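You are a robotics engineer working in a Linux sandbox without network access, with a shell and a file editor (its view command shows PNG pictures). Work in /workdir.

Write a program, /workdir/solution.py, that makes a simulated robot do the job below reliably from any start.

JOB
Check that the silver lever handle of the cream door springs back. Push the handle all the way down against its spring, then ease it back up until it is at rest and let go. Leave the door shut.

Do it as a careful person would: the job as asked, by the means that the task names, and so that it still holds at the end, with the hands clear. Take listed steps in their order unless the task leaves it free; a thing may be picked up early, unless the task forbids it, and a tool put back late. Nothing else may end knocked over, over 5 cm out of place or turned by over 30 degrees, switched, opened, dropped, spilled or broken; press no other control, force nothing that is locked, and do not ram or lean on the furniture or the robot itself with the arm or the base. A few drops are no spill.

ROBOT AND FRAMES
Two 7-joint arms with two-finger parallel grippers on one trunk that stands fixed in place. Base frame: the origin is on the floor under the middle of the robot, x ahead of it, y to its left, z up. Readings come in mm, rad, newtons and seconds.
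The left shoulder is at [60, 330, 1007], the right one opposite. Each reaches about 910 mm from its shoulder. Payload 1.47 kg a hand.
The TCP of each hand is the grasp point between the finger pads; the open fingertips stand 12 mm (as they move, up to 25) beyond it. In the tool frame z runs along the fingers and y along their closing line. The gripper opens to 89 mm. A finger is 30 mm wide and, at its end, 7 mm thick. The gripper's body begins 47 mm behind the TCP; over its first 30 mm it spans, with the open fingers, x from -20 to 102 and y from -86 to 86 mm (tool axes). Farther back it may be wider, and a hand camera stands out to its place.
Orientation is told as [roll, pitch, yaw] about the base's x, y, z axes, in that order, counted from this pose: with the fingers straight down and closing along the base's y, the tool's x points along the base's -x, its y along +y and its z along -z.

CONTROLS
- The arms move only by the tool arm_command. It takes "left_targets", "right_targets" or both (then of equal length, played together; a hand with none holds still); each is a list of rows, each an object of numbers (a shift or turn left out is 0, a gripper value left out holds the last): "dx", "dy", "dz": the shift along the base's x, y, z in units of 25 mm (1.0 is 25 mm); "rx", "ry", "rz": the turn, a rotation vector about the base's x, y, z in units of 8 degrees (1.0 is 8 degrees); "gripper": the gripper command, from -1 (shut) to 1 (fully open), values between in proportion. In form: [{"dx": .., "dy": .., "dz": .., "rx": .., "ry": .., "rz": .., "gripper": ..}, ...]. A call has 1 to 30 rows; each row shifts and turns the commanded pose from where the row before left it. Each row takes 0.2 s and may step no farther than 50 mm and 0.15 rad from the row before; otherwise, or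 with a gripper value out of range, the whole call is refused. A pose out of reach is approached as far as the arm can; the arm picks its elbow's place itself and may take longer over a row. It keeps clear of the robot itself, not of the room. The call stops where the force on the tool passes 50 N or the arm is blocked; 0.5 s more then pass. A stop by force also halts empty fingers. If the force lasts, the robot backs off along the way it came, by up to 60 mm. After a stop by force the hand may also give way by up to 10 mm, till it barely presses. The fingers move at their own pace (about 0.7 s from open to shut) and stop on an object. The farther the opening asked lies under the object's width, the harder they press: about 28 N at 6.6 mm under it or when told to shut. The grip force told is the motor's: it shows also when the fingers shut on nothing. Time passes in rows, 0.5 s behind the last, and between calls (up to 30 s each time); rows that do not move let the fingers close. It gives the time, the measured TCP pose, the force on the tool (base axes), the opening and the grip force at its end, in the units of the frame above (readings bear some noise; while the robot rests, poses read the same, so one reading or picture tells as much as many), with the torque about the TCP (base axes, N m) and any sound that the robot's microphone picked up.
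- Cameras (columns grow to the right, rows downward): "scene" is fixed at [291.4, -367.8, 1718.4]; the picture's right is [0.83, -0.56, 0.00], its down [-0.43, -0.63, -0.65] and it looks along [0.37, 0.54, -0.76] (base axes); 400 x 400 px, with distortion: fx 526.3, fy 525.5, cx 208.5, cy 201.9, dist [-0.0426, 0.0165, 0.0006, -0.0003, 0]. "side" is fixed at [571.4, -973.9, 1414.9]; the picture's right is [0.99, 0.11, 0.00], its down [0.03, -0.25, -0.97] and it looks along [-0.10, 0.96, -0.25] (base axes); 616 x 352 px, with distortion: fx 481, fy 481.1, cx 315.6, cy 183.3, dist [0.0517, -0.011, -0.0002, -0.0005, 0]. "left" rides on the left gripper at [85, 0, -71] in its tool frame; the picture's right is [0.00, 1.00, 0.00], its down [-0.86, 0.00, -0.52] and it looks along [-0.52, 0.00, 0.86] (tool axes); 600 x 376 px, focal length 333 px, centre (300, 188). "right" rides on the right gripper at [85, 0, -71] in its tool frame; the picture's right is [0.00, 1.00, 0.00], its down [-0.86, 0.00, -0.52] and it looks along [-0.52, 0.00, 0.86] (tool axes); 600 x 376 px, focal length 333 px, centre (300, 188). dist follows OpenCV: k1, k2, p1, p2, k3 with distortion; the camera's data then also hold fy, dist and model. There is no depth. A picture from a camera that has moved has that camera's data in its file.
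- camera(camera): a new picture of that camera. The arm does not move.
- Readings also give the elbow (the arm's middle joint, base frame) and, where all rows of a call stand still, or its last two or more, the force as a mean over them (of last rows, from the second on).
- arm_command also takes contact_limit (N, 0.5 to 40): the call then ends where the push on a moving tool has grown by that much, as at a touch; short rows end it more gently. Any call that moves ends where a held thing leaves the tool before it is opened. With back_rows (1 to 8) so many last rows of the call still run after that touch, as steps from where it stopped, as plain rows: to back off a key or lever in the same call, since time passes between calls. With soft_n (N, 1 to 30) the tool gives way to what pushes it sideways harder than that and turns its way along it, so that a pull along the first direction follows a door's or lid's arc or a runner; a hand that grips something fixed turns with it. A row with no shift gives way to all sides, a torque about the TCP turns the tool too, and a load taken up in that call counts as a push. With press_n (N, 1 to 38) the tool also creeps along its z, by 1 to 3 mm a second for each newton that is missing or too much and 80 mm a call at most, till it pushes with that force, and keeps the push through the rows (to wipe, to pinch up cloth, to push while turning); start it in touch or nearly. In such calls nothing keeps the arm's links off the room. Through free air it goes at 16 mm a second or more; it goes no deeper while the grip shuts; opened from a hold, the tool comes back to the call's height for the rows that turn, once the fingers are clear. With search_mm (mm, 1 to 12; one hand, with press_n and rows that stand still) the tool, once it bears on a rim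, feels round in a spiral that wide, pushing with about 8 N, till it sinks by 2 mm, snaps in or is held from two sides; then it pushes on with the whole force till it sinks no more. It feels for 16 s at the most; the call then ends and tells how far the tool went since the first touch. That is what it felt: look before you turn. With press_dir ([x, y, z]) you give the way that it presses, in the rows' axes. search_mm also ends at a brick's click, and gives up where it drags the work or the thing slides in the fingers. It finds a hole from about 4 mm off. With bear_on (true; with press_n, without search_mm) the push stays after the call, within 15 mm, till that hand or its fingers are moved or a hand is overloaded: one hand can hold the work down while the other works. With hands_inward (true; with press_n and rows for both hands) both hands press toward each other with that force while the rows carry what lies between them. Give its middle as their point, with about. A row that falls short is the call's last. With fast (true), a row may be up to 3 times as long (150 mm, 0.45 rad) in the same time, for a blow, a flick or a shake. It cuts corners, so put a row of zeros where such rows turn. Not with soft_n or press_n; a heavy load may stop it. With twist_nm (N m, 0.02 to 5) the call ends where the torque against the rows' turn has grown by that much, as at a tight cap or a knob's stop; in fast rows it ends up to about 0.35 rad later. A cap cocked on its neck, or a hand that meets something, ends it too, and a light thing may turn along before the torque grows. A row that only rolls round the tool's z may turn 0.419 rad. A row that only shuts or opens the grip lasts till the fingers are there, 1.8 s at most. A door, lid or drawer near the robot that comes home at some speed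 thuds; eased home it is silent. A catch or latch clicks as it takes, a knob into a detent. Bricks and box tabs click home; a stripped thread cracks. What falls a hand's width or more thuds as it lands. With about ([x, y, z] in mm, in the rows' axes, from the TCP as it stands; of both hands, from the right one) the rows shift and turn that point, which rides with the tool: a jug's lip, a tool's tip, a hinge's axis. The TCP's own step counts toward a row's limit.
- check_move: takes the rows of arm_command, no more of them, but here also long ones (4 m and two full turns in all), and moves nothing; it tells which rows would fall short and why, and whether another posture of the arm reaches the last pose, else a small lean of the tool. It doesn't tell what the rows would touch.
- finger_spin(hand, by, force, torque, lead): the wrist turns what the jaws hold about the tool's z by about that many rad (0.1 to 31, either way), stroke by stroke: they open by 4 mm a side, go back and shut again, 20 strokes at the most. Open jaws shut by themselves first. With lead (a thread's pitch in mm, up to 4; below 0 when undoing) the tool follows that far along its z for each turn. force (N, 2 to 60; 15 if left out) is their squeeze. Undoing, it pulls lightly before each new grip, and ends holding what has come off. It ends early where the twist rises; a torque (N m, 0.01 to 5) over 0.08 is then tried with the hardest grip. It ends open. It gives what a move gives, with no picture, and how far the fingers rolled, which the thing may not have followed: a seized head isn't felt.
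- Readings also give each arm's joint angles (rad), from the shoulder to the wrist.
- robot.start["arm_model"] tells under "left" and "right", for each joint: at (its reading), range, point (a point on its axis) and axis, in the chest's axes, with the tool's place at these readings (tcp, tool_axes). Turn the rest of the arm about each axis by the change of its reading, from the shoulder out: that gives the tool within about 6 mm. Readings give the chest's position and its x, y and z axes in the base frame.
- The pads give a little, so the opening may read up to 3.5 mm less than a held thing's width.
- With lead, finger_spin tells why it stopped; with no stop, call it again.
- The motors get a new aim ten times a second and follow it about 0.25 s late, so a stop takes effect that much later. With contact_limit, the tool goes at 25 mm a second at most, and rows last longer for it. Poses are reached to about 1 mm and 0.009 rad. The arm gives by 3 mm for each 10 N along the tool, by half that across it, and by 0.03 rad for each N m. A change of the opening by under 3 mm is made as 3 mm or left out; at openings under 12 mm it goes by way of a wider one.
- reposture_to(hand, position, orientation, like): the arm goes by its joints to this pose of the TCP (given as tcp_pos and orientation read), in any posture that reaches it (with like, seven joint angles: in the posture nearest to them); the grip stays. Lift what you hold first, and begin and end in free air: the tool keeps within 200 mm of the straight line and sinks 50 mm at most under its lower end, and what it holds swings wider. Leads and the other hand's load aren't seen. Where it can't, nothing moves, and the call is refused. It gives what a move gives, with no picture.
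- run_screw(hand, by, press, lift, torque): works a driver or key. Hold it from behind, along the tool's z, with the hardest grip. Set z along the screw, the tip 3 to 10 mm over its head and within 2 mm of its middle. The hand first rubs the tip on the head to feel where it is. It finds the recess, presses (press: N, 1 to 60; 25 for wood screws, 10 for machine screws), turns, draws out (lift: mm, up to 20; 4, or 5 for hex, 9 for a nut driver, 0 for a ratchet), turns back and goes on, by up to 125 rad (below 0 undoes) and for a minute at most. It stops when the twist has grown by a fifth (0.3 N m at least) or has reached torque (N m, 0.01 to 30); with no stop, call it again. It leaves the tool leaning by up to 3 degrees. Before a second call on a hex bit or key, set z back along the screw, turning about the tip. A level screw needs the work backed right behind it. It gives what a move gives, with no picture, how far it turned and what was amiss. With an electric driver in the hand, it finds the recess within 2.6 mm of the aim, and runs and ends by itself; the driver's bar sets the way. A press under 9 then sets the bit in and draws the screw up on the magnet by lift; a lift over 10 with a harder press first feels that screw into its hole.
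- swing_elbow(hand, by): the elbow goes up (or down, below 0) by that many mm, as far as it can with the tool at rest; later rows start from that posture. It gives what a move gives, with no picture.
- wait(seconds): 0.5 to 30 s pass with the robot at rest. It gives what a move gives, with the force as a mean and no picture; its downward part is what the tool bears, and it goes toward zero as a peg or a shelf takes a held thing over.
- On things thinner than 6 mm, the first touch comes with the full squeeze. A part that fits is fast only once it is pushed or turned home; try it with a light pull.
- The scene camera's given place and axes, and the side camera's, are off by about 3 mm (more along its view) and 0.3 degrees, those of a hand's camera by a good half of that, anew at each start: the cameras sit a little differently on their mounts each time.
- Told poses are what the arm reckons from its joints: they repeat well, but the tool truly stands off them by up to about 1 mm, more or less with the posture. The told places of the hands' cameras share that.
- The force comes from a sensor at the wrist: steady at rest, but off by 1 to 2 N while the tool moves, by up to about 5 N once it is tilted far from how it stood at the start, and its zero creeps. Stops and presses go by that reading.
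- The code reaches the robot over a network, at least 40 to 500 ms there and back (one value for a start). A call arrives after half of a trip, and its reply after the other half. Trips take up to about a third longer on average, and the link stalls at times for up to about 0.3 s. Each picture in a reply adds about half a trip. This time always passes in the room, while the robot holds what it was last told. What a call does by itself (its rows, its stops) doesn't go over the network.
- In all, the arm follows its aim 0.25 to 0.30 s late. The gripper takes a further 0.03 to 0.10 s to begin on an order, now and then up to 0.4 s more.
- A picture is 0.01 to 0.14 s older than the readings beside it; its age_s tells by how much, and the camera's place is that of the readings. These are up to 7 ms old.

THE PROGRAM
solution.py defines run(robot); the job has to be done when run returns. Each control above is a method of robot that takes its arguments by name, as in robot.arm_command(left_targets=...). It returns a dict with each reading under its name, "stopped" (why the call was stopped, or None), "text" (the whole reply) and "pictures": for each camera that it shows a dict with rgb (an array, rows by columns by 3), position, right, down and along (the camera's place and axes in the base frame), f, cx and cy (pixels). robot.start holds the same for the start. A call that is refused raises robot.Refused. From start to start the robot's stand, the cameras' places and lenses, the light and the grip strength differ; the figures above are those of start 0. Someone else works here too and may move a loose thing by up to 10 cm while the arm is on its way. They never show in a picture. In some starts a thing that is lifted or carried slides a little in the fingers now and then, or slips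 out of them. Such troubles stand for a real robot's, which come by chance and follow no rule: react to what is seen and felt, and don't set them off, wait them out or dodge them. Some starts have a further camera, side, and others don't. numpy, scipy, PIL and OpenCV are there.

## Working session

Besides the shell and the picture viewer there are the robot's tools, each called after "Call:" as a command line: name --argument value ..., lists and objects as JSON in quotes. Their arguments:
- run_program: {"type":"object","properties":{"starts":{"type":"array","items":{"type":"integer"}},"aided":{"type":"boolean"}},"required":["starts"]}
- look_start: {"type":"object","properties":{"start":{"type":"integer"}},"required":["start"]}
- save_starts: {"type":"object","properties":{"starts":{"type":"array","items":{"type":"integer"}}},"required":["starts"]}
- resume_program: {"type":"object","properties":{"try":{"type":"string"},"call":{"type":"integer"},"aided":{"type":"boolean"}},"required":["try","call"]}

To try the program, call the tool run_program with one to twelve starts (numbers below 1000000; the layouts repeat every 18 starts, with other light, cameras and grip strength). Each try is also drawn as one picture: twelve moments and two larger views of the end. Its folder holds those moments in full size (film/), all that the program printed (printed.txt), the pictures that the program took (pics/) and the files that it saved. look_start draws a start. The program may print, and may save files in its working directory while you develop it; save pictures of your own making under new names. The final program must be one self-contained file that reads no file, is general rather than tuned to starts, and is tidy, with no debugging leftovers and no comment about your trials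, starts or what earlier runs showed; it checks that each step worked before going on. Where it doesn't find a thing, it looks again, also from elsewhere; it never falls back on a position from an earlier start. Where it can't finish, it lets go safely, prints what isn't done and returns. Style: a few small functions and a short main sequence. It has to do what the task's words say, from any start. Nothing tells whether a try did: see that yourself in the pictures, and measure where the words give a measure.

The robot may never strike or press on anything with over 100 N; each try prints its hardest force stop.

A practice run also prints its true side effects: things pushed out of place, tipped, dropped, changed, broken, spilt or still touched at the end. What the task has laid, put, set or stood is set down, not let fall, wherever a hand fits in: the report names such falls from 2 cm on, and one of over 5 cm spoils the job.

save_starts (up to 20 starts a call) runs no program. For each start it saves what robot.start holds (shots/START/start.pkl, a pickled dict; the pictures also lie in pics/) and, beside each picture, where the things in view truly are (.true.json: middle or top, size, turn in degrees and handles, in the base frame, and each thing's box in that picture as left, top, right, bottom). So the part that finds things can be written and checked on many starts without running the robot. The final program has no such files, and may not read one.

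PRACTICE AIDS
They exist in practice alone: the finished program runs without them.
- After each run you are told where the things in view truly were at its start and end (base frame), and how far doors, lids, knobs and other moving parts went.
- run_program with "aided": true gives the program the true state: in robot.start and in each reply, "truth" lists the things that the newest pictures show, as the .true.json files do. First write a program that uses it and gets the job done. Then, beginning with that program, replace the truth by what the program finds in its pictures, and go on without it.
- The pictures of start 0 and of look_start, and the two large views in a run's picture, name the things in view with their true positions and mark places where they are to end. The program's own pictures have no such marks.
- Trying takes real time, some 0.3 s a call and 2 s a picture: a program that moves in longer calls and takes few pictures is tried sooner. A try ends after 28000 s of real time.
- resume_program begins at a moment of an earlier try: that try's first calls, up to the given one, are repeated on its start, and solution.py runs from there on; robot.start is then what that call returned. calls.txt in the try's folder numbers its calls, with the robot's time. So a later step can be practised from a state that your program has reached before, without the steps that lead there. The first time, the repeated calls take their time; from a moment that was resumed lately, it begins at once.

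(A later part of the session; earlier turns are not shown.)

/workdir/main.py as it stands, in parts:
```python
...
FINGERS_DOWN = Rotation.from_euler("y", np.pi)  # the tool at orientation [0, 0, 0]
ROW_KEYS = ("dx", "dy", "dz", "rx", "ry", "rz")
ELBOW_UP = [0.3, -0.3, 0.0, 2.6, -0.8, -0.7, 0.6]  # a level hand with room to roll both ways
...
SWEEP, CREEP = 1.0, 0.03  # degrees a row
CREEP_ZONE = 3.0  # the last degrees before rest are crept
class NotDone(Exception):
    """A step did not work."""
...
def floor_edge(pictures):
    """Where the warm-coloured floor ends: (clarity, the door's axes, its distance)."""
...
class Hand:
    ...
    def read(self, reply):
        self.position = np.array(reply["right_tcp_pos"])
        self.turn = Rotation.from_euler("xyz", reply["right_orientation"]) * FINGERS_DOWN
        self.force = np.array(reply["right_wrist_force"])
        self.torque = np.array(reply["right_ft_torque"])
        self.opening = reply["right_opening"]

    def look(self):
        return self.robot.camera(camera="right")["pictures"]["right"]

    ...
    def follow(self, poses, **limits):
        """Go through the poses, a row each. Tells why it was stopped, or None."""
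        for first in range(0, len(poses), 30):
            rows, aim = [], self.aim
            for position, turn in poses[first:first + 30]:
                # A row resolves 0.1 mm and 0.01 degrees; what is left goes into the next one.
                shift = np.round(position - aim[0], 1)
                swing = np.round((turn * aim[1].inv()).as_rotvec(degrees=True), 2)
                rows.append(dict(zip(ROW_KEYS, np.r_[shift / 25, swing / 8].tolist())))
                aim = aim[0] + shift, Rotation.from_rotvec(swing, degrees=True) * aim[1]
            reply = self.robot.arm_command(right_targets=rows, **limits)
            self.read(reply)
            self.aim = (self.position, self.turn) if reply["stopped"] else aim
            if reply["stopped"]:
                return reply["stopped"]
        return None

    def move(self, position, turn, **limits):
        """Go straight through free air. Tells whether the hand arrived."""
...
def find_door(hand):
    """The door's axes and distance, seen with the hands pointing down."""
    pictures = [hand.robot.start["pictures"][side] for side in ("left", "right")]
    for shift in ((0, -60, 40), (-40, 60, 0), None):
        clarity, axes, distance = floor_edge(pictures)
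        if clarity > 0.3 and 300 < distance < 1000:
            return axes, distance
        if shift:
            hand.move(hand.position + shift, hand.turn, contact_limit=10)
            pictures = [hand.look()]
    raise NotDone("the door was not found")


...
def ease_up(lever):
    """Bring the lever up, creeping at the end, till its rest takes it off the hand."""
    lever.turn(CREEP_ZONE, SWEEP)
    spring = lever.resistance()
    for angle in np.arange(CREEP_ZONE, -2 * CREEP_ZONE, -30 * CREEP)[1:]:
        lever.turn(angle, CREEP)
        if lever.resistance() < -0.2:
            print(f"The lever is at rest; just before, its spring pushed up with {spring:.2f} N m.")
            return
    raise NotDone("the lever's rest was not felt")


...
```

```bash
cd /workdir && python3 - <<'EOF'
s = open('main.py').read()
old = s[s.index('    for shift in ((0, -60, 40), (-40, 60, 0), None):'):s.index('    raise NotDone("the door was not found")')]
new = '''    for shift in ((0, 0, 0), (0, -60, 40), (-40, 60, 0)):
        if any(shift):
            hand.move(hand.position + shift, hand.turn, contact_limit=10)
            pictures = [hand.look()]
        clarity, axes, distance = floor_edge(pictures)
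        if clarity > 0.3 and 300 < distance < 1000:
            return axes, distance
'''
s = s.replace(old, new)
s = s.replace("    for angle in np.arange(CREEP_ZONE, -2 * CREEP_ZONE, -30 * CREEP)[1:]:\n", "    for angle in np.arange(CREEP_ZONE, -2 * CREEP_ZONE, -MAX_ROWS * CREEP)[1:]:\n")
s = s.replace("range(0, len(poses), 30)", "range(0, len(poses), MAX_ROWS)").replace("poses[first:first + 30]", "poses[first:first + MAX_ROWS]")
s = s.replace('ROW_KEYS = (', 'MAX_ROWS = 30\nROW_KEYS = (')
open('main.py', 'w').write(s)
EOF
cp main.py solution.py && python3 -c "import solution" && grep -n -i "truth\|open(\|pickle\|start [0-9]" solution.py
```

```text
(no output)
```

Call:
run_program --starts '[100,211,322,433,544,655,766,877,988,1099,1210,1321]'

```text
start 100: the program ran to its end; ended at 92 s after 41 calls; force stops 0; side effects: none; picture: runs/021_start100/film.png
truly, at the start (base frame, mm): door lever middle [750.0, 59.0, 1021.0], turned to -0.0 degrees (shut 0.0, open 40.0); door middle [546.0, 263.0, 999.0], turned to 0.0 degrees (shut 0.0, open 100.0)
truly, at the end (base frame, mm): door lever middle [750.0, 59.0, 1021.0], turned to -0.0 degrees (shut 0.0, open 40.0); door middle [546.0, 263.0, 999.0], turned to 0.0 degrees (shut 0.0, open 100.0)
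truly, parts that move: door lever turns from 0 (shut) to 40 (open) degrees: -0 at the start, -0 to 40 on the way, -0 at the end; door turns from 0 (shut) to 100 (open) degrees: 0 at the start, 0 to 0 on the way, 0 at the end
The lever stops 40 degrees down.
The lever is at rest; just before, its spring pushed up with 0.10 N m.
Done: the handle went down to its stop and is back at rest; the door is shut.

start 211: the program ran to its end; ended at 98 s after 42 calls; force stops 0; side effects: none; picture: runs/021_start211/film.png
truly, at the start (base frame, mm): door lever middle [715.0, 94.0, 1021.0], turned to -0.0 degrees (shut 0.0, open 40.0); door middle [511.0, 298.0, 999.0], turned to 0.0 degrees (shut 0.0, open 100.0)
truly, at the end (base frame, mm): door lever middle [715.0, 94.0, 1021.0], turned to -0.0 degrees (shut 0.0, open 40.0); door middle [511.0, 298.0, 999.0], turned to 0.0 degrees (shut 0.0, open 100.0)
truly, parts that move: door lever turns from 0 (shut) to 40 (open) degrees: -0 at the start, -0 to 40 on the way, -0 at the end; door turns from 0 (shut) to 100 (open) degrees: 0 at the start, 0 to 0 on the way, 0 at the end
The lever stops 41 degrees down.
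The lever is at rest; just before, its spring pushed up with 0.13 N m.
Done: the handle went down to its stop and is back at rest; the door is shut.

start 322: the program ran to its end; ended at 102 s after 42 calls; force stops 0; side effects: none; picture: runs/021_start322/film.png
truly, at the start (base frame, mm): door lever middle [715.0, 94.0, 1021.0], turned to -0.0 degrees (shut 0.0, open 40.0); door middle [511.0, 298.0, 999.0], turned to 0.0 degrees (shut 0.0, open 100.0)
truly, at the end (base frame, mm): door lever middle [715.0, 94.0, 1021.0], turned to -0.0 degrees (shut 0.0, open 40.0); door middle [511.0, 298.0, 999.0], turned to -0.0 degrees (shut 0.0, open 100.0)
truly, parts that move: door lever turns from 0 (shut) to 40 (open) degrees: -0 at the start, -0 to 40 on the way, -0 at the end; door turns from 0 (shut) to 100 (open) degrees: 0 at the start, 0 to 0 on the way, -0 at the end
The lever stops 41 degrees down.
The lever is at rest; just before, its spring pushed up with 0.04 N m.
Done: the handle went down to its stop and is back at rest; the door is shut.

start 433: the program ran to its end; ended at 99 s after 43 calls; force stops 0; side effects: none; picture: runs/021_start433/film.png
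truly, at the start (base frame, mm): door lever middle [750.0, 59.0, 1021.0], turned to -0.0 degrees (shut 0.0, open 40.0); door middle [546.0, 263.0, 999.0], turned to 0.0 degrees (shut 0.0, open 100.0)
truly, at the end (base frame, mm): door lever middle [750.0, 59.0, 1021.0], turned to -0.0 degrees (shut 0.0, open 40.0); door middle [546.0, 263.0, 999.0], turned to -0.0 degrees (shut 0.0, open 100.0)
truly, parts that move: door lever turns from 0 (shut) to 40 (open) degrees: -0 at the start, -0 to 40 on the way, -0 at the end; door turns from 0 (shut) to 100 (open) degrees: 0 at the start, 0 to 0 on the way, -0 at the end
The lever stops 40 degrees down.
The lever is at rest; just before, its spring pushed up with 0.44 N m.
Done: the handle went down to its stop and is back at rest; the door is shut.

start 544: the program ran to its end; ended at 91 s after 42 calls; force stops 0; side effects: none; picture: runs/021_start544/film.png
truly, at the start (base frame, mm): door lever middle [750.0, 59.0, 1021.0], turned to -0.0 degrees (shut 0.0, open 40.0); door middle [546.0, 263.0, 999.0], turned to 0.0 degrees (shut 0.0, open 100.0)
truly, at the end (base frame, mm): door lever middle [750.0, 59.0, 1021.0], turned to -0.0 degrees (shut 0.0, open 40.0); door middle [546.0, 263.0, 999.0], turned to -0.0 degrees (shut 0.0, open 100.0)
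truly, parts that move: door lever turns from 0 (shut) to 40 (open) degrees: -0 at the start, -0 to 40 on the way, -0 at the end; door turns from 0 (shut) to 100 (open) degrees: 0 at the start, 0 to 0 on the way, -0 at the end
The lever stops 40 degrees down.
The lever is at rest; just before, its spring pushed up with 0.22 N m.
Done: the handle went down to its stop and is back at rest; the door is shut.

start 655: the program ran to its end; ended at 92 s after 42 calls; force stops 0; side effects: none; picture: runs/021_start655/film.png
truly, at the start (base frame, mm): door lever middle [750.0, 59.0, 1021.0], turned to -0.0 degrees (shut 0.0, open 40.0); door middle [546.0, 263.0, 999.0], turned to 0.0 degrees (shut 0.0, open 100.0)
truly, at the end (base frame, mm): door lever middle [750.0, 59.0, 1021.0], turned to -0.0 degrees (shut 0.0, open 40.0); door middle [546.0, 263.0, 999.0], turned to 0.0 degrees (shut 0.0, open 100.0)
truly, parts that move: door lever turns from 0 (shut) to 40 (open) degrees: -0 at the start, -0 to 40 on the way, -0 at the end; door turns from 0 (shut) to 100 (open) degrees: 0 at the start, 0 to 0 on the way, 0 at the end
The lever stops 41 degrees down.
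The lever is at rest; just before, its spring pushed up with 0.02 N m.
Done: the handle went down to its stop and is back at rest; the door is shut.

start 766: the program ran to its end; ended at 96 s after 43 calls; force stops 0; side effects: none; picture: runs/021_start766/film.png
truly, at the start (base frame, mm): door lever middle [750.0, 59.0, 1021.0], turned to -0.0 degrees (shut 0.0, open 40.0); door middle [546.0, 263.0, 999.0], turned to 0.0 degrees (shut 0.0, open 100.0)
truly, at the end (base frame, mm): door lever middle [750.0, 59.0, 1021.0], turned to -0.0 degrees (shut 0.0, open 40.0); door middle [546.0, 263.0, 999.0], turned to -0.0 degrees (shut 0.0, open 100.0)
truly, parts that move: door lever turns from 0 (shut) to 40 (open) degrees: -0 at the start, -0 to 40 on the way, -0 at the end; door turns from 0 (shut) to 100 (open) degrees: 0 at the start, 0 to 0 on the way, -0 at the end
The lever stops 40 degrees down.
The lever is at rest; just before, its spring pushed up with 0.32 N m.
Done: the handle went down to its stop and is back at rest; the door is shut.

start 877: the program ran to its end; ended at 95 s after 42 calls; force stops 0; side effects: none; picture: runs/021_start877/film.png
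truly, at the start (base frame, mm): door lever middle [715.0, 94.0, 1021.0], turned to -0.0 degrees (shut 0.0, open 40.0); door middle [511.0, 298.0, 999.0], turned to 0.0 degrees (shut 0.0, open 100.0)
truly, at the end (base frame, mm): door lever middle [715.0, 94.0, 1021.0], turned to -0.0 degrees (shut 0.0, open 40.0); door middle [511.0, 298.0, 999.0], turned to 0.0 degrees (shut 0.0, open 100.0)
truly, parts that move: door lever turns from 0 (shut) to 40 (open) degrees: -0 at the start, -0 to 40 on the way, -0 at the end; door turns from 0 (shut) to 100 (open) degrees: 0 at the start, 0 to 0 on the way, 0 at the end
The lever stops 41 degrees down.
The lever is at rest; just before, its spring pushed up with 0.35 N m.
Done: the handle went down to its stop and is back at rest; the door is shut.

start 988: the program ran to its end; ended at 114 s after 43 calls; force stops 0; side effects: none; picture: runs/021_start988/film.png
truly, at the start (base frame, mm): door lever middle [715.0, 94.0, 1021.0], turned to -0.0 degrees (shut 0.0, open 40.0); door middle [511.0, 298.0, 999.0], turned to 0.0 degrees (shut 0.0, open 100.0)
truly, at the end (base frame, mm): door lever middle [715.0, 94.0, 1021.0], turned to -0.0 degrees (shut 0.0, open 40.0); door middle [511.0, 298.0, 999.0], turned to -0.0 degrees (shut 0.0, open 100.0)
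truly, parts that move: door lever turns from 0 (shut) to 40 (open) degrees: -0 at the start, -0 to 40 on the way, -0 at the end; door turns from 0 (shut) to 100 (open) degrees: 0 at the start, 0 to 0 on the way, -0 at the end
The lever stops 41 degrees down.
The lever is at rest; just before, its spring pushed up with 0.05 N m.
Done: the handle went down to its stop and is back at rest; the door is shut.

start 1099: the program ran to its end; ended at 91 s after 42 calls; force stops 0; side effects: none; picture: runs/021_start1099/film.png
truly, at the start (base frame, mm): door lever middle [750.0, 59.0, 1021.0], turned to -0.0 degrees (shut 0.0, open 40.0); door middle [546.0, 263.0, 999.0], turned to 0.0 degrees (shut 0.0, open 100.0)
truly, at the end (base frame, mm): door lever middle [750.0, 59.0, 1021.0], turned to -0.0 degrees (shut 0.0, open 40.0); door middle [546.0, 263.0, 999.0], turned to -0.0 degrees (shut 0.0, open 100.0)
truly, parts that move: door lever turns from 0 (shut) to 40 (open) degrees: -0 at the start, -0 to 40 on the way, -0 at the end; door turns from 0 (shut) to 100 (open) degrees: 0 at the start, 0 to 0 on the way, -0 at the end
The lever stops 41 degrees down.
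The lever is at rest; just before, its spring pushed up with 0.38 N m.
Done: the handle went down to its stop and is back at rest; the door is shut.

start 1210: the program ran to its end; ended at 92 s after 42 calls; force stops 0; side effects: none; picture: runs/021_start1210/film.png
truly, at the start (base frame, mm): door lever middle [750.0, 59.0, 1021.0], turned to -0.0 degrees (shut 0.0, open 40.0); door middle [546.0, 263.0, 999.0], turned to 0.0 degrees (shut 0.0, open 100.0)
truly, at the end (base frame, mm): door lever middle [750.0, 59.0, 1021.0], turned to -0.0 degrees (shut 0.0, open 40.0); door middle [546.0, 263.0, 999.0], turned to -0.0 degrees (shut 0.0, open 100.0)
truly, parts that move: door lever turns from 0 (shut) to 40 (open) degrees: -0 at the start, -0 to 40 on the way, -0 at the end; door turns from 0 (shut) to 100 (open) degrees: 0 at the start, 0 to 0 on the way, -0 at the end
The lever stops 41 degrees down.
The lever is at rest; just before, its spring pushed up with 0.05 N m.
Done: the handle went down to its stop and is back at rest; the door is shut.

start 1321: the program ran to its end; ended at 90 s after 42 calls; force stops 0; side effects: none; picture: runs/021_start1321/film.png
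truly, at the start (base frame, mm): door lever middle [750.0, 59.0, 1021.0], turned to -0.0 degrees (shut 0.0, open 40.0); door middle [546.0, 263.0, 999.0], turned to 0.0 degrees (shut 0.0, open 100.0)
truly, at the end (base frame, mm): door lever middle [750.0, 59.0, 1021.0], turned to -0.0 degrees (shut 0.0, open 40.0); door middle [546.0, 263.0, 999.0], turned to 0.0 degrees (shut 0.0, open 100.0)
truly, parts that move: door lever turns from 0 (shut) to 40 (open) degrees: -0 at the start, -0 to 40 on the way, -0 at the end; door turns from 0 (shut) to 100 (open) degrees: 0 at the start, 0 to 0 on the way, 0 at the end
The lever stops 40 degrees down.
The lever is at rest; just before, its spring pushed up with 0.36 N m.
Done: the handle went down to its stop and is back at rest; the door is shut.
```

View /workdir/runs/021_start322/film.png

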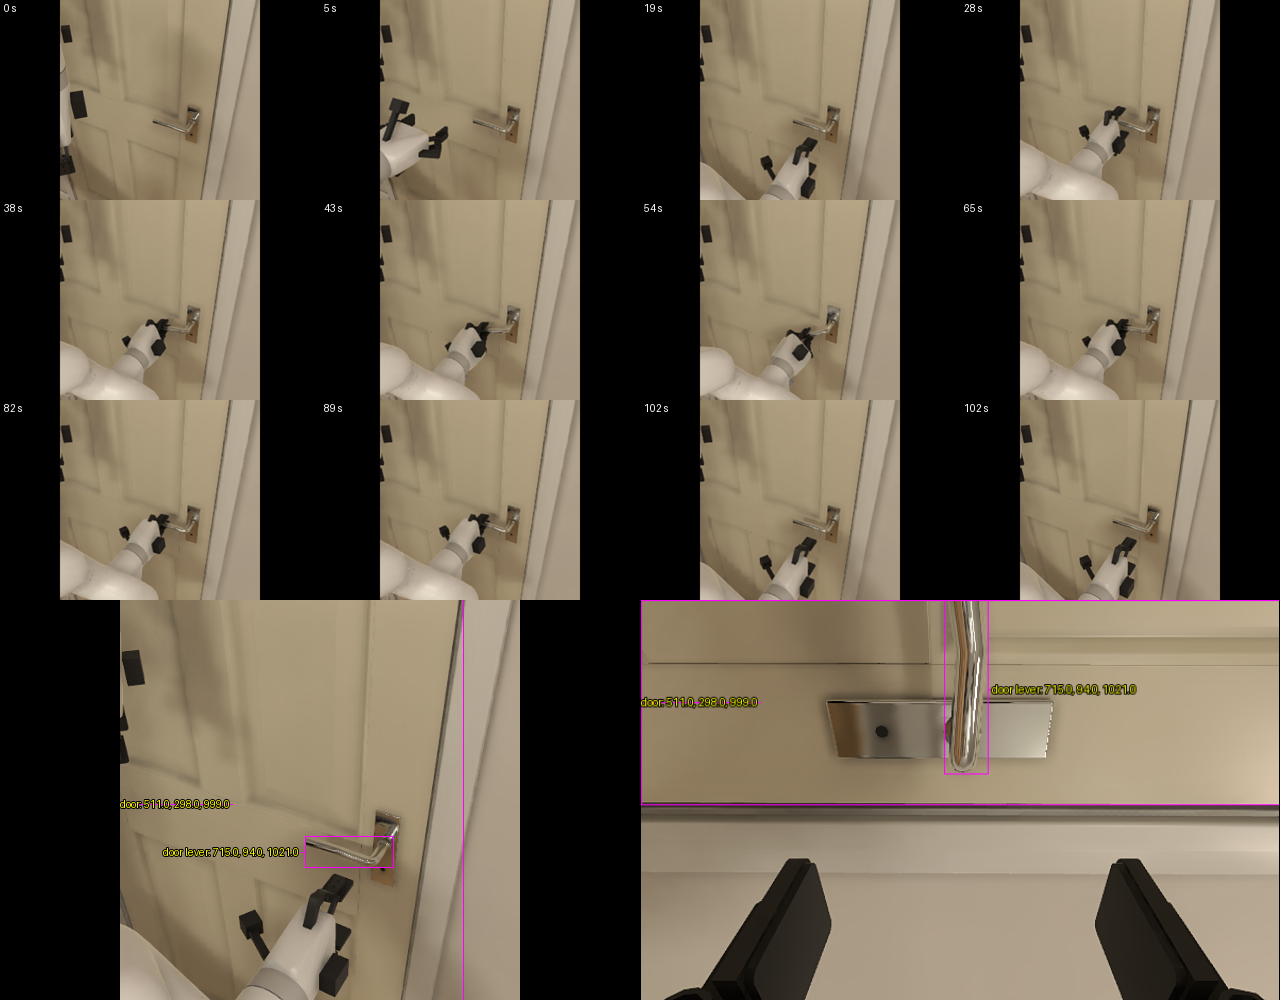

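```bash
cd /workdir && grep -il "thud" runs/021_*/* runs/020_start10/* 2>/dev/null; head -5 runs/021_start100/calls.txt
```

```text
runs/021_start877/film.png
runs/020_start10/printed.txt
runs/020_start10/trace.txt
1 4.6 s reposture_to
2 4.7 s camera
3 6.7 s arm_command
4 10.2 s arm_command
5 10.3 s camera
```

Call:
run_program --starts '[1800,3606,5409,72000,90006,180009,23457,345671,456785,567893,678902,987654]'

```text
start 1800: the program ran to its end; ended at 93 s after 42 calls; force stops 0; side effects: none; picture: runs/022_start1800/film.png
truly, at the start (base frame, mm): door lever middle [679.0, 130.0, 1021.0], turned to -0.0 degrees (shut 0.0, open 40.0); door middle [475.0, 334.0, 999.0], turned to 0.0 degrees (shut 0.0, open 100.0)
truly, at the end (base frame, mm): door lever middle [679.0, 130.0, 1021.0], turned to -0.0 degrees (shut 0.0, open 40.0); door middle [475.0, 334.0, 999.0], turned to 0.0 degrees (shut 0.0, open 100.0)
truly, parts that move: door lever turns from 0 (shut) to 40 (open) degrees: -0 at the start, -0 to 40 on the way, -0 at the end; door turns from 0 (shut) to 100 (open) degrees: 0 at the start, 0 to 0 on the way, 0 at the end
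The lever stops 41 degrees down.
The lever is at rest; just before, its spring pushed up with 0.24 N m.
Done: the handle went down to its stop and is back at rest; the door is shut.

start 3606: the program ran to its end; ended at 96 s after 42 calls; force stops 0; side effects: none; picture: runs/022_start3606/film.png
truly, at the start (base frame, mm): door lever middle [679.0, 130.0, 1021.0], turned to -0.0 degrees (shut 0.0, open 40.0); door middle [475.0, 334.0, 999.0], turned to 0.0 degrees (shut 0.0, open 100.0)
truly, at the end (base frame, mm): door lever middle [679.0, 130.0, 1021.0], turned to -0.0 degrees (shut 0.0, open 40.0); door middle [475.0, 334.0, 999.0], turned to -0.0 degrees (shut 0.0, open 100.0)
truly, parts that move: door lever turns from 0 (shut) to 40 (open) degrees: -0 at the start, -0 to 40 on the way, -0 at the end; door turns from 0 (shut) to 100 (open) degrees: 0 at the start, 0 to 0 on the way, -0 at the end
The lever stops 41 degrees down.
The lever is at rest; just before, its spring pushed up with 0.33 N m.
Done: the handle went down to its stop and is back at rest; the door is shut.

start 5409: the program ran to its end; ended at 97 s after 42 calls; force stops 0; side effects: none; picture: runs/022_start5409/film.png
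truly, at the start (base frame, mm): door lever middle [679.0, 130.0, 1021.0], turned to -0.0 degrees (shut 0.0, open 40.0); door middle [475.0, 334.0, 999.0], turned to 0.0 degrees (shut 0.0, open 100.0)
truly, at the end (base frame, mm): door lever middle [679.0, 130.0, 1021.0], turned to -0.0 degrees (shut 0.0, open 40.0); door middle [475.0, 334.0, 999.0], turned to 0.0 degrees (shut 0.0, open 100.0)
truly, parts that move: door lever turns from 0 (shut) to 40 (open) degrees: -0 at the start, -0 to 40 on the way, -0 at the end; door turns from 0 (shut) to 100 (open) degrees: 0 at the start, 0 to 0 on the way, 0 at the end
The lever stops 41 degrees down.
The lever is at rest; just before, its spring pushed up with 0.24 N m.
Done: the handle went down to its stop and is back at rest; the door is shut.

start 72000: the program ran to its end; ended at 93 s after 42 calls; force stops 0; side effects: none; picture: runs/022_start72000/film.png
truly, at the start (base frame, mm): door lever middle [679.0, 130.0, 1021.0], turned to -0.0 degrees (shut 0.0, open 40.0); door middle [475.0, 334.0, 999.0], turned to 0.0 degrees (shut 0.0, open 100.0)
truly, at the end (base frame, mm): door lever middle [679.0, 130.0, 1021.0], turned to -0.0 degrees (shut 0.0, open 40.0); door middle [475.0, 334.0, 999.0], turned to -0.0 degrees (shut 0.0, open 100.0)
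truly, parts that move: door lever turns from 0 (shut) to 40 (open) degrees: -0 at the start, -0 to 40 on the way, -0 at the end; door turns from 0 (shut) to 100 (open) degrees: 0 at the start, 0 to 0 on the way, -0 at the end
The lever stops 41 degrees down.
The lever is at rest; just before, its spring pushed up with 0.29 N m.
Done: the handle went down to its stop and is back at rest; the door is shut.

start 90006: the program ran to its end; ended at 102 s after 43 calls; force stops 0; side effects: none; picture: runs/022_start90006/film.png
truly, at the start (base frame, mm): door lever middle [679.0, 130.0, 1021.0], turned to -0.0 degrees (shut 0.0, open 40.0); door middle [475.0, 334.0, 999.0], turned to 0.0 degrees (shut 0.0, open 100.0)
truly, at the end (base frame, mm): door lever middle [679.0, 130.0, 1021.0], turned to -0.0 degrees (shut 0.0, open 40.0); door middle [475.0, 334.0, 999.0], turned to -0.0 degrees (shut 0.0, open 100.0)
truly, parts that move: door lever turns from 0 (shut) to 40 (open) degrees: -0 at the start, -0 to 40 on the way, -0 at the end; door turns from 0 (shut) to 100 (open) degrees: 0 at the start, 0 to 0 on the way, -0 at the end
The lever stops 40 degrees down.
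The lever is at rest; just before, its spring pushed up with 0.15 N m.
Done: the handle went down to its stop and is back at rest; the door is shut.

start 180009: the program ran to its end; ended at 98 s after 42 calls; force stops 0; side effects: none; picture: runs/022_start180009/film.png
truly, at the start (base frame, mm): door lever middle [679.0, 130.0, 1021.0], turned to -0.0 degrees (shut 0.0, open 40.0); door middle [475.0, 334.0, 999.0], turned to 0.0 degrees (shut 0.0, open 100.0)
truly, at the end (base frame, mm): door lever middle [679.0, 130.0, 1021.0], turned to -0.0 degrees (shut 0.0, open 40.0); door middle [475.0, 334.0, 999.0], turned to 0.0 degrees (shut 0.0, open 100.0)
truly, parts that move: door lever turns from 0 (shut) to 40 (open) degrees: -0 at the start, -0 to 40 on the way, -0 at the end; door turns from 0 (shut) to 100 (open) degrees: 0 at the start, 0 to 0 on the way, 0 at the end
The lever stops 40 degrees down.
The lever is at rest; just before, its spring pushed up with 0.15 N m.
Done: the handle went down to its stop and is back at rest; the door is shut.

start 23457: the program ran to its end; ended at 107 s after 42 calls; force stops 0; side effects: none; picture: runs/022_start23457/film.png
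truly, at the start (base frame, mm): door lever middle [679.0, 130.0, 1021.0], turned to -0.0 degrees (shut 0.0, open 40.0); door middle [475.0, 334.0, 999.0], turned to 0.0 degrees (shut 0.0, open 100.0)
truly, at the end (base frame, mm): door lever middle [679.0, 130.0, 1021.0], turned to -0.0 degrees (shut 0.0, open 40.0); door middle [475.0, 334.0, 999.0], turned to 0.0 degrees (shut 0.0, open 100.0)
truly, parts that move: door lever turns from 0 (shut) to 40 (open) degrees: -0 at the start, -0 to 40 on the way, -0 at the end; door turns from 0 (shut) to 100 (open) degrees: 0 at the start, 0 to 0 on the way, 0 at the end
The lever stops 40 degrees down.
The lever is at rest; just before, its spring pushed up with 0.18 N m.
Done: the handle went down to its stop and is back at rest; the door is shut.

start 345671: the program ran to its end; ended at 108 s after 42 calls; force stops 0; side effects: none; picture: runs/022_start345671/film.png
truly, at the start (base frame, mm): door lever middle [715.0, 94.0, 1021.0], turned to -0.0 degrees (shut 0.0, open 40.0); door middle [511.0, 298.0, 999.0], turned to 0.0 degrees (shut 0.0, open 100.0)
truly, at the end (base frame, mm): door lever middle [715.0, 94.0, 1021.0], turned to -0.0 degrees (shut 0.0, open 40.0); door middle [511.0, 298.0, 999.0], turned to 0.0 degrees (shut 0.0, open 100.0)
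truly, parts that move: door lever turns from 0 (shut) to 40 (open) degrees: -0 at the start, -0 to 40 on the way, -0 at the end; door turns from 0 (shut) to 100 (open) degrees: 0 at the start, 0 to 0 on the way, 0 at the end
The lever stops 41 degrees down.
The lever is at rest; just before, its spring pushed up with 0.06 N m.
Done: the handle went down to its stop and is back at rest; the door is shut.

start 456785: the program ran to its end; ended at 92 s after 42 calls; force stops 0; side effects: none; picture: runs/022_start456785/film.png
truly, at the start (base frame, mm): door lever middle [715.0, 94.0, 1021.0], turned to -0.0 degrees (shut 0.0, open 40.0); door middle [511.0, 298.0, 999.0], turned to 0.0 degrees (shut 0.0, open 100.0)
truly, at the end (base frame, mm): door lever middle [715.0, 94.0, 1021.0], turned to -0.0 degrees (shut 0.0, open 40.0); door middle [511.0, 298.0, 999.0], turned to 0.0 degrees (shut 0.0, open 100.0)
truly, parts that move: door lever turns from 0 (shut) to 40 (open) degrees: -0 at the start, -0 to 40 on the way, -0 at the end; door turns from 0 (shut) to 100 (open) degrees: 0 at the start, 0 to 0 on the way, 0 at the end
The lever stops 40 degrees down.
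The lever is at rest; just before, its spring pushed up with 0.27 N m.
Done: the handle went down to its stop and is back at rest; the door is shut.

start 567893: the program ran to its end; ended at 91 s after 42 calls; force stops 0; side effects: none; picture: runs/022_start567893/film.png
truly, at the start (base frame, mm): door lever middle [715.0, 94.0, 1021.0], turned to -0.0 degrees (shut 0.0, open 40.0); door middle [511.0, 298.0, 999.0], turned to 0.0 degrees (shut 0.0, open 100.0)
truly, at the end (base frame, mm): door lever middle [715.0, 94.0, 1021.0], turned to -0.0 degrees (shut 0.0, open 40.0); door middle [511.0, 298.0, 999.0], turned to 0.0 degrees (shut 0.0, open 100.0)
truly, parts that move: door lever turns from 0 (shut) to 40 (open) degrees: -0 at the start, -0 to 40 on the way, -0 at the end; door turns from 0 (shut) to 100 (open) degrees: 0 at the start, 0 to 0 on the way, 0 at the end
The lever stops 41 degrees down.
The lever is at rest; just before, its spring pushed up with 0.06 N m.
Done: the handle went down to its stop and is back at rest; the door is shut.

start 678902: the program ran to its end; ended at 102 s after 43 calls; force stops 0; side effects: none; picture: runs/022_start678902/film.png
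truly, at the start (base frame, mm): door lever middle [750.0, 59.0, 1021.0], turned to -0.0 degrees (shut 0.0, open 40.0); door middle [546.0, 263.0, 999.0], turned to 0.0 degrees (shut 0.0, open 100.0)
truly, at the end (base frame, mm): door lever middle [750.0, 59.0, 1021.0], turned to -0.0 degrees (shut 0.0, open 40.0); door middle [546.0, 263.0, 999.0], turned to -0.0 degrees (shut 0.0, open 100.0)
truly, parts that move: door lever turns from 0 (shut) to 40 (open) degrees: -0 at the start, -0 to 40 on the way, -0 at the end; door turns from 0 (shut) to 100 (open) degrees: 0 at the start, 0 to 0 on the way, -0 at the end
The lever stops 40 degrees down.
The lever is at rest; just before, its spring pushed up with 0.08 N m.
Done: the handle went down to its stop and is back at rest; the door is shut.

start 987654: the program ran to its end; ended at 92 s after 42 calls; force stops 0; side effects: none; picture: runs/022_start987654/film.png
truly, at the start (base frame, mm): door lever middle [750.0, 59.0, 1021.0], turned to -0.0 degrees (shut 0.0, open 40.0); door middle [546.0, 263.0, 999.0], turned to 0.0 degrees (shut 0.0, open 100.0)
truly, at the end (base frame, mm): door lever middle [750.0, 59.0, 1021.0], turned to -0.0 degrees (shut 0.0, open 40.0); door middle [546.0, 263.0, 999.0], turned to 0.0 degrees (shut 0.0, open 100.0)
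truly, parts that move: door lever turns from 0 (shut) to 40 (open) degrees: -0 at the start, -0 to 40 on the way, -0 at the end; door turns from 0 (shut) to 100 (open) degrees: 0 at the start, 0 to 0 on the way, 0 at the end
The lever stops 40 degrees down.
The lever is at rest; just before, its spring pushed up with 0.13 N m.
Done: the handle went down to its stop and is back at rest; the door is shut.
```

```bash
cd /workdir && cmp solution.py main.py && echo same; wc -l solution.py; python3 -m py_compile solution.py && echo compiles; cat solution.py; ls runs | tail -30
```

```text
same
373 solution.py
compiles
"""Check that a door's lever handle springs back.

The right hand finds the door and its handle with its own camera, grips the bar,
turns it about the spindle down to its stop, eases it back up to rest and lets go.

Lengths are in mm and the lever's angles in degrees, downward. The door's axes are
the rows of a matrix: along the bar, up, and into the door. The pivot is the point
where the spindle meets the door's face.
"""
import cv2
import numpy as np
from scipy.ndimage import map_coordinates
from scipy.spatial.transform import Rotation

UP = np.array([0.0, 0.0, 1.0])
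FINGERS_DOWN = Rotation.from_euler("y", np.pi)  # the tool at orientation [0, 0, 0]
MAX_ROWS = 30
ROW_KEYS = ("dx", "dy", "dz", "rx", "ry", "rz")
ELBOW_UP = [0.3, -0.3, 0.0, 2.6, -0.8, -0.7, 0.6]  # a level hand with room to roll both ways

# The handle's shape, from the pivot in the door's axes: the outline of the backplate, the
# kinked bar, the part of it that a close picture takes in, and where the bar is gripped.
PLATE = np.array([[(-17, 56, -6), (17, 56, -6)], [(-17, -90, -6), (17, -90, -6)],
                  [(-20, 53, -6), (-20, -87, -6)], [(20, 53, -6), (20, -87, -6)]], float)
BAR = np.array([[(25, 1, -58), (57, 3, -58)], [(57, 3, -58), (110, -4, -58)]], float)
NEAR_BAR = np.array([[(25, 1, -58), (57, 3, -58)], [(57, 3, -58), (80, 0, -58)]], float)
GRIP_POINT = np.array([85.0, 0.0, -54.0])
GRIP_SLOPE = 8.0
BAR_WIDTH = (9.0, 26.0)

HANDLE_HEIGHT = 1000.0  # about where door handles sit; the search is centred there
VIEW_DISTANCE = 165.0  # from the door, for close pictures
CLEAR = 110.0  # from the bar, before the grip and after it
KEEP_SHUT = 1.5  # the hand stays this far in, so that the unlatched door rests in its frame
MIN_TRAVEL, MAX_TRAVEL = 15, 70
SWEEP, CREEP = 1.0, 0.03  # degrees a row
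CREEP_ZONE = 3.0  # the last degrees before rest are crept


class NotDone(Exception):
    """A step did not work."""


class Missed(NotDone):
    """The bar is not in the fingers, so another try may help."""


# ---------------------------------------------------------------- seeing

def floor_edge(pictures):
    """Where the warm-coloured floor ends: (clarity, the door's axes, its distance)."""
    spots, warmth = [], []
    for pic in pictures:
        rgb = cv2.blur(pic["rgb"].astype(np.float32), (3, 3))[::3, ::3]
        row, col = 3 * np.indices(rgb.shape[:2])[..., None]
        rays = pic["f"] * pic["along"] + (col - pic["cx"]) * pic["right"] + (row - pic["cy"]) * pic["down"]
        grey = rgb.mean(axis=2)
        use = (rays[..., 2] < -0.5 * pic["f"]) & (grey > 0.45 * np.median(grey))
        spots.append(pic["position"] - rays[use] * pic["position"][2] / rays[use][:, 2:])
        tint = np.log((rgb[use][:, 0] + 1) / (rgb[use][:, 2] + 1))
        warmth.append((tint - tint.mean()) / (tint.std() + 1e-6))
    spots, warmth = np.vstack(spots), np.concatenate(warmth)

    def split(yaw):
        depth = spots[:, :2] @ [np.cos(yaw), np.sin(yaw)]
        order = np.argsort(depth)
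        gain = np.cumsum(warmth[order]) / len(order)
        return gain.max(), yaw, depth[order[gain.argmax()]]

    rough = max(map(split, np.radians(np.arange(-90, 91, 3))))[1]
    clarity, yaw, distance = max(map(split, rough + np.radians(np.arange(-3, 3, 0.1))))
    inward = np.array([np.cos(yaw), np.sin(yaw), 0.0])
    return clarity, np.array([np.cross(UP, inward), UP, inward]), distance


def edge_maps(pic, axes, blur):
    """The strength, 0 to 1, of the picture's level edges and of its upright ones."""
    image = cv2.GaussianBlur(np.log(pic["rgb"].astype(np.float32) + 30), (0, 0), blur)
    grad_y, grad_x = np.gradient(image * blur, axis=(0, 1))
    row, col = np.indices(image.shape[:2])[..., None]
    maps = []
    for way in axes[:2]:
        x = pic["f"] * (way @ pic["right"]) - (col - pic["cx"]) * (way @ pic["along"])
        y = pic["f"] * (way @ pic["down"]) - (row - pic["cy"]) * (way @ pic["along"])
        across = np.linalg.norm(grad_x * y - grad_y * x, axis=2)
        lengthwise = np.linalg.norm(grad_x * x + grad_y * y, axis=2)
        strength = np.maximum(across - lengthwise, 0) / (np.hypot(x, y)[..., 0] + 1e-6)
        maps.append(strength / (strength + 0.04))
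    return maps


def match(pic, maps, axes, lines, pivots):
    """How well the handle's lines lie on edges, 0 to 1, for each of the pivots."""
    scores = []
    for start, end in lines:
        rays = pivots[:, None] + np.linspace(start, end, 16) @ axes - pic["position"]
        scale = pic["f"] / (rays @ pic["along"])
        pixels = [pic["cy"] + scale * (rays @ pic["down"]), pic["cx"] + scale * (rays @ pic["right"])]
        upright = start[0] == end[0]
        scores.append(map_coordinates(maps[int(upright)], pixels, order=1).mean(axis=1))
    return np.exp(np.log(np.array(scores) + 0.01).mean(axis=0))


def best_pivot(pic, axes, lines, centre, reach, step, blur):
    """The (score, pivot) of the lines' best match on a grid around centre."""
    grid = np.meshgrid(*(np.arange(-r, r + s, s) for r, s in zip(reach, step)))
    pivots = centre + np.stack(grid, axis=-1).reshape(-1, 3) @ axes
    scores = match(pic, edge_maps(pic, axes, blur), axes, lines, pivots)
    return scores.max(), pivots[scores.argmax()]


def fit_handle(pic, axes, guess):
    """The (score, pivot) of the handle in a close picture, refined on its backplate."""
    score, rough = best_pivot(pic, axes, [*PLATE, *NEAR_BAR], guess, (32, 40, 36), (2, 2, 4), blur=2.5)
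    return score, best_pivot(pic, axes, PLATE, rough, (8, 6, 16), (0.5, 0.5, 1), blur=1.2)[1]


def bar_angle(pic, axes, pivot):
    """The angle at which a band as wide as the bar covers most edges."""
    maps = edge_maps(pic, axes, 1.0)
    band = pivot + np.linspace(-7, 7, 15)[:, None] * UP
    angles = np.arange(-10, 45, 0.25)
    turned = [NEAR_BAR @ Rotation.from_euler("z", angle, degrees=True).as_matrix() for angle in angles]
    return angles[np.argmax([match(pic, maps, axes, lines, band).mean() for lines in turned])]


# ---------------------------------------------------------------- moving

def spin(axis, degrees):
    return Rotation.from_rotvec(np.radians(degrees) * axis)


def facing(axes, roll, dip=0.0):
    """The tool pointing at the door; roll 0 has the camera on top, 90 on the bar's side."""
    level = Rotation.from_matrix(np.column_stack([UP, -axes[0], axes[2]]))
    return spin(axes[0], dip) * spin(axes[2], -roll) * level


class Hand:
    """The right hand, with its last readings and the pose that it was last sent to."""

    def __init__(self, robot):
        self.robot = robot
        self.read(robot.start)
        self.aim = self.position, self.turn

    def read(self, reply):
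        self.position = np.array(reply["right_tcp_pos"])
        self.turn = Rotation.from_euler("xyz", reply["right_orientation"]) * FINGERS_DOWN
        self.force = np.array(reply["right_wrist_force"])
        self.torque = np.array(reply["right_ft_torque"])
        self.opening = reply["right_opening"]

    def look(self):
        return self.robot.camera(camera="right")["pictures"]["right"]

    def set_gripper(self, value):
        self.read(self.robot.arm_command(right_targets=[{"gripper": value}, {}, {}]))

    def reposture(self, position, turn):
        orientation = (turn * FINGERS_DOWN.inv()).as_euler("xyz")
        self.read(self.robot.reposture_to(hand="right", position=position.tolist(),
                                          orientation=orientation.tolist(), like=ELBOW_UP))
        self.aim = self.position, self.turn

    def follow(self, poses, **limits):
        """Go through the poses, a row each. Tells why it was stopped, or None."""
        for first in range(0, len(poses), MAX_ROWS):
            rows, aim = [], self.aim
            for position, turn in poses[first:first + MAX_ROWS]:
                # A row resolves 0.1 mm and 0.01 degrees; what is left goes into the next one.
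                shift = np.round(position - aim[0], 1)
                swing = np.round((turn * aim[1].inv()).as_rotvec(degrees=True), 2)
                rows.append(dict(zip(ROW_KEYS, np.r_[shift / 25, swing / 8].tolist())))
                aim = aim[0] + shift, Rotation.from_rotvec(swing, degrees=True) * aim[1]
            reply = self.robot.arm_command(right_targets=rows, **limits)
            self.read(reply)
            self.aim = (self.position, self.turn) if reply["stopped"] else aim
            if reply["stopped"]:
                return reply["stopped"]
        return None

    def move(self, position, turn, **limits):
        """Go straight through free air. Tells whether the hand arrived."""
        start, start_turn = self.aim
        shift, swing = position - start, (turn * start_turn.inv()).as_rotvec()
        rows = int(max(np.linalg.norm(shift) / 20, np.linalg.norm(swing) / 0.12)) + 1
        stopped = self.follow([(start + part * shift, Rotation.from_rotvec(part * swing) * start_turn)
                               for part in np.linspace(0, 1, rows + 1)[1:]], **limits)
        self.aim = self.position, self.turn
        near = np.linalg.norm(self.position - position) < 5 and (turn * self.turn.inv()).magnitude() < 0.05
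        return near and not stopped


class Lever:
    """The lever as the hand works it."""

    def __init__(self, hand, axes, pivot):
        self.hand, self.axes, self.pivot = hand, axes, pivot
        self.axis = -axes[2]
        self.aim = 0.0
        self.free_moment = 0.0

    def pose(self, angle, depth=KEEP_SHUT):
        """The hand's pose on the bar at this angle, and this much nearer to the door."""
        swing = spin(self.axis, angle)
        arm = GRIP_POINT @ self.axes + depth * self.axes[2]
        return self.pivot + swing.apply(arm), swing * facing(self.axes, 90 + GRIP_SLOPE)

    def turn(self, end, step):
        """Carry the bar along its arc to this angle, so many degrees a row."""
        rows = max(1, round(abs(end - self.aim) / step))
        arc = [self.pose(angle) for angle in np.linspace(self.aim, end, rows + 1)[1:]]
        stopped = self.hand.follow(arc, contact_limit=20)
        self.aim = self.angle() if stopped else end
        if not BAR_WIDTH[0] < self.hand.opening < BAR_WIDTH[1]:
            raise Missed("the bar is not in the fingers")

    def angle(self):
        along, up, _ = self.axes @ (self.hand.position - self.pivot)
        return np.degrees(np.arctan2(-up, along))

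    def depth(self):
        """How much nearer to the door the hand is than where it grips."""
        return (self.hand.position - self.pivot) @ self.axes[2] - GRIP_POINT[2]

    def resistance(self):
        """The moment (N m) about the spindle with which the lever pushes the hand up."""
        moment = self.hand.torque + np.cross((self.hand.position - self.pivot) / 1000, self.hand.force)
        return -moment @ self.axis - self.free_moment


# ---------------------------------------------------------------- steps

def find_door(hand):
    """The door's axes and distance, seen with the hands pointing down."""
    pictures = [hand.robot.start["pictures"][side] for side in ("left", "right")]
    for shift in ((0, 0, 0), (0, -60, 40), (-40, 60, 0)):
        if any(shift):
            hand.move(hand.position + shift, hand.turn, contact_limit=10)
            pictures = [hand.look()]
        clarity, axes, distance = floor_edge(pictures)
        if clarity > 0.3 and 300 < distance < 1000:
            return axes, distance
    raise NotDone("the door was not found")


def find_handle(hand, axes, distance):
    """Face the door and look along it for the handle; gives its rough pivot."""
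    post = np.array([hand.position @ axes[0], HANDLE_HEIGHT + 160, distance - 270]) @ axes
    turn = facing(axes, 0, dip=10)
    hand.reposture(post, turn)
    for shift in ((0, 0, 0), (-150, 0, 0), (-150, -120, 40), (100, -120, 40), (-300, 60, 0)):
        if any(shift):
            hand.move(post + shift @ axes, turn)
        centre = np.array([hand.position @ axes[0], HANDLE_HEIGHT, distance]) @ axes
        score, pivot = best_pivot(hand.look(), axes, [*PLATE, *BAR], centre,
                                  reach=(440, 240, 15), step=(4, 4, 15), blur=2.5)
        if score > 0.42:
            return pivot
    raise NotDone("the handle was not found")


def view_handle(hand, axes, guess, roll):
    """A close picture of the handle and the pivot that it shows."""
    for shift in ((0, 0, 0), (0, 15, -20), (15, -15, 20)):
        if hand.move(guess + np.add(shift, (0, 0, -VIEW_DISTANCE)) @ axes, facing(axes, roll)):
            pic = hand.look()
            score, pivot = fit_handle(pic, axes, guess)
            if score > 0.35:
                return pic, pivot
    raise NotDone("the handle was not seen from close by")


def measure_handle(hand, axes, guess):
    """The pivot and the bar's angle. Views half a turn apart cancel the camera's mounting error."""
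    pivots = [guess]
    for roll in (-90, 90):
        hand.move(hand.position, facing(axes, 0))
        pic, pivot = view_handle(hand, axes, pivots[-1], roll)
        pivots.append(pivot)
    return np.mean(pivots[1:], axis=0), bar_angle(pic, axes, pivot)


def grip(lever):
    """Take the bar between the fingers, which centre the hand on it."""
    hand = lever.hand
    if not (hand.move(*lever.pose(0, -CLEAR)) and hand.move(*lever.pose(0, 0), contact_limit=8)):
        raise Missed("the hand did not get to the bar")
    lever.free_moment = lever.resistance()
    hand.set_gripper(-1)
    lever.pivot = lever.pivot + (hand.position - lever.pose(0)[0]) * UP
    lever.turn(0, SWEEP)


def push_down(lever):
    """Turn the lever down step by step. Tells whether it came to a firm stop far enough down."""
    for angle in range(6, MAX_TRAVEL, 2):
        before = lever.angle()
        lever.turn(angle, SWEEP)
        if lever.angle() < before + 0.6 and lever.resistance() > 0.6:
            print(f"The lever stops {lever.angle():.0f} degrees down.")
            return lever.angle() > MIN_TRAVEL
    return False


def ease_up(lever):
    """Bring the lever up, creeping at the end, till its rest takes it off the hand."""
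    lever.turn(CREEP_ZONE, SWEEP)
    spring = lever.resistance()
    for angle in np.arange(CREEP_ZONE, -2 * CREEP_ZONE, -MAX_ROWS * CREEP)[1:]:
        lever.turn(angle, CREEP)
        if lever.resistance() < -0.2:
            print(f"The lever is at rest; just before, its spring pushed up with {spring:.2f} N m.")
            return
    raise NotDone("the lever's rest was not felt")


def let_go(lever):
    hand = lever.hand
    hand.set_gripper(1)
    hand.move(hand.position - (CLEAR + lever.depth()) * lever.axes[2], hand.turn)
    if lever.depth() > -CLEAR / 2:
        raise NotDone("the hand did not get clear of the handle")


def work_lever(lever):
    """Grip, down, up and let go. A lever that is blocked on the way is eased up as well."""
    try:
        grip(lever)
        shut = lever.depth()
        at_stop = push_down(lever)
        ease_up(lever)
        gap = shut - lever.depth()
    finally:
        let_go(lever)
    if not at_stop:
        raise NotDone("the lever did not go all the way down")
    if gap > 4:
        raise NotDone(f"the door has come open by {gap:.0f} mm")


def confirm_rest(hand, axes, pivot, rest):
    """See that the bar stands as before, now that nothing holds it."""
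    pic, pivot = view_handle(hand, axes, pivot, roll=90)
    droop = bar_angle(pic, axes, pivot) - rest
    if abs(droop) > 4:
        raise NotDone(f"the lever stands {droop:.0f} degrees off its rest")


def check_handle(hand, axes, pivot):
    """Measure the handle and work it; start over where the fingers miss or lose the bar."""
    for _ in range(3):
        pivot, rest = measure_handle(hand, axes, pivot)
        try:
            work_lever(Lever(hand, axes, pivot))
        except Missed as trouble:
            print(f"Missed: {trouble}.")
            continue
        confirm_rest(hand, axes, pivot, rest)
        return
    raise NotDone("the bar could not be held")


def run(robot):
    hand = Hand(robot)
    try:
        axes, distance = find_door(hand)
        pivot = find_handle(hand, axes, distance)
        check_handle(hand, axes, pivot)
        print("Done: the handle went down to its stop and is back at rest; the door is shut.")
    except (NotDone, robot.Refused) as trouble:
        print(f"Not done: {trouble}.")
020_start30
020_start31
020_start32
020_start33
020_start34
020_start35
021_start100
021_start1099
021_start1210
021_start1321
021_start211
021_start322
021_start433
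021_start544
021_start655
021_start766
021_start877
021_start988
022_start1800
022_start180009
022_start23457
022_start345671
022_start3606
022_start456785
022_start5409
022_start567893
022_start678902
022_start72000
022_start90006
022_start987654
```

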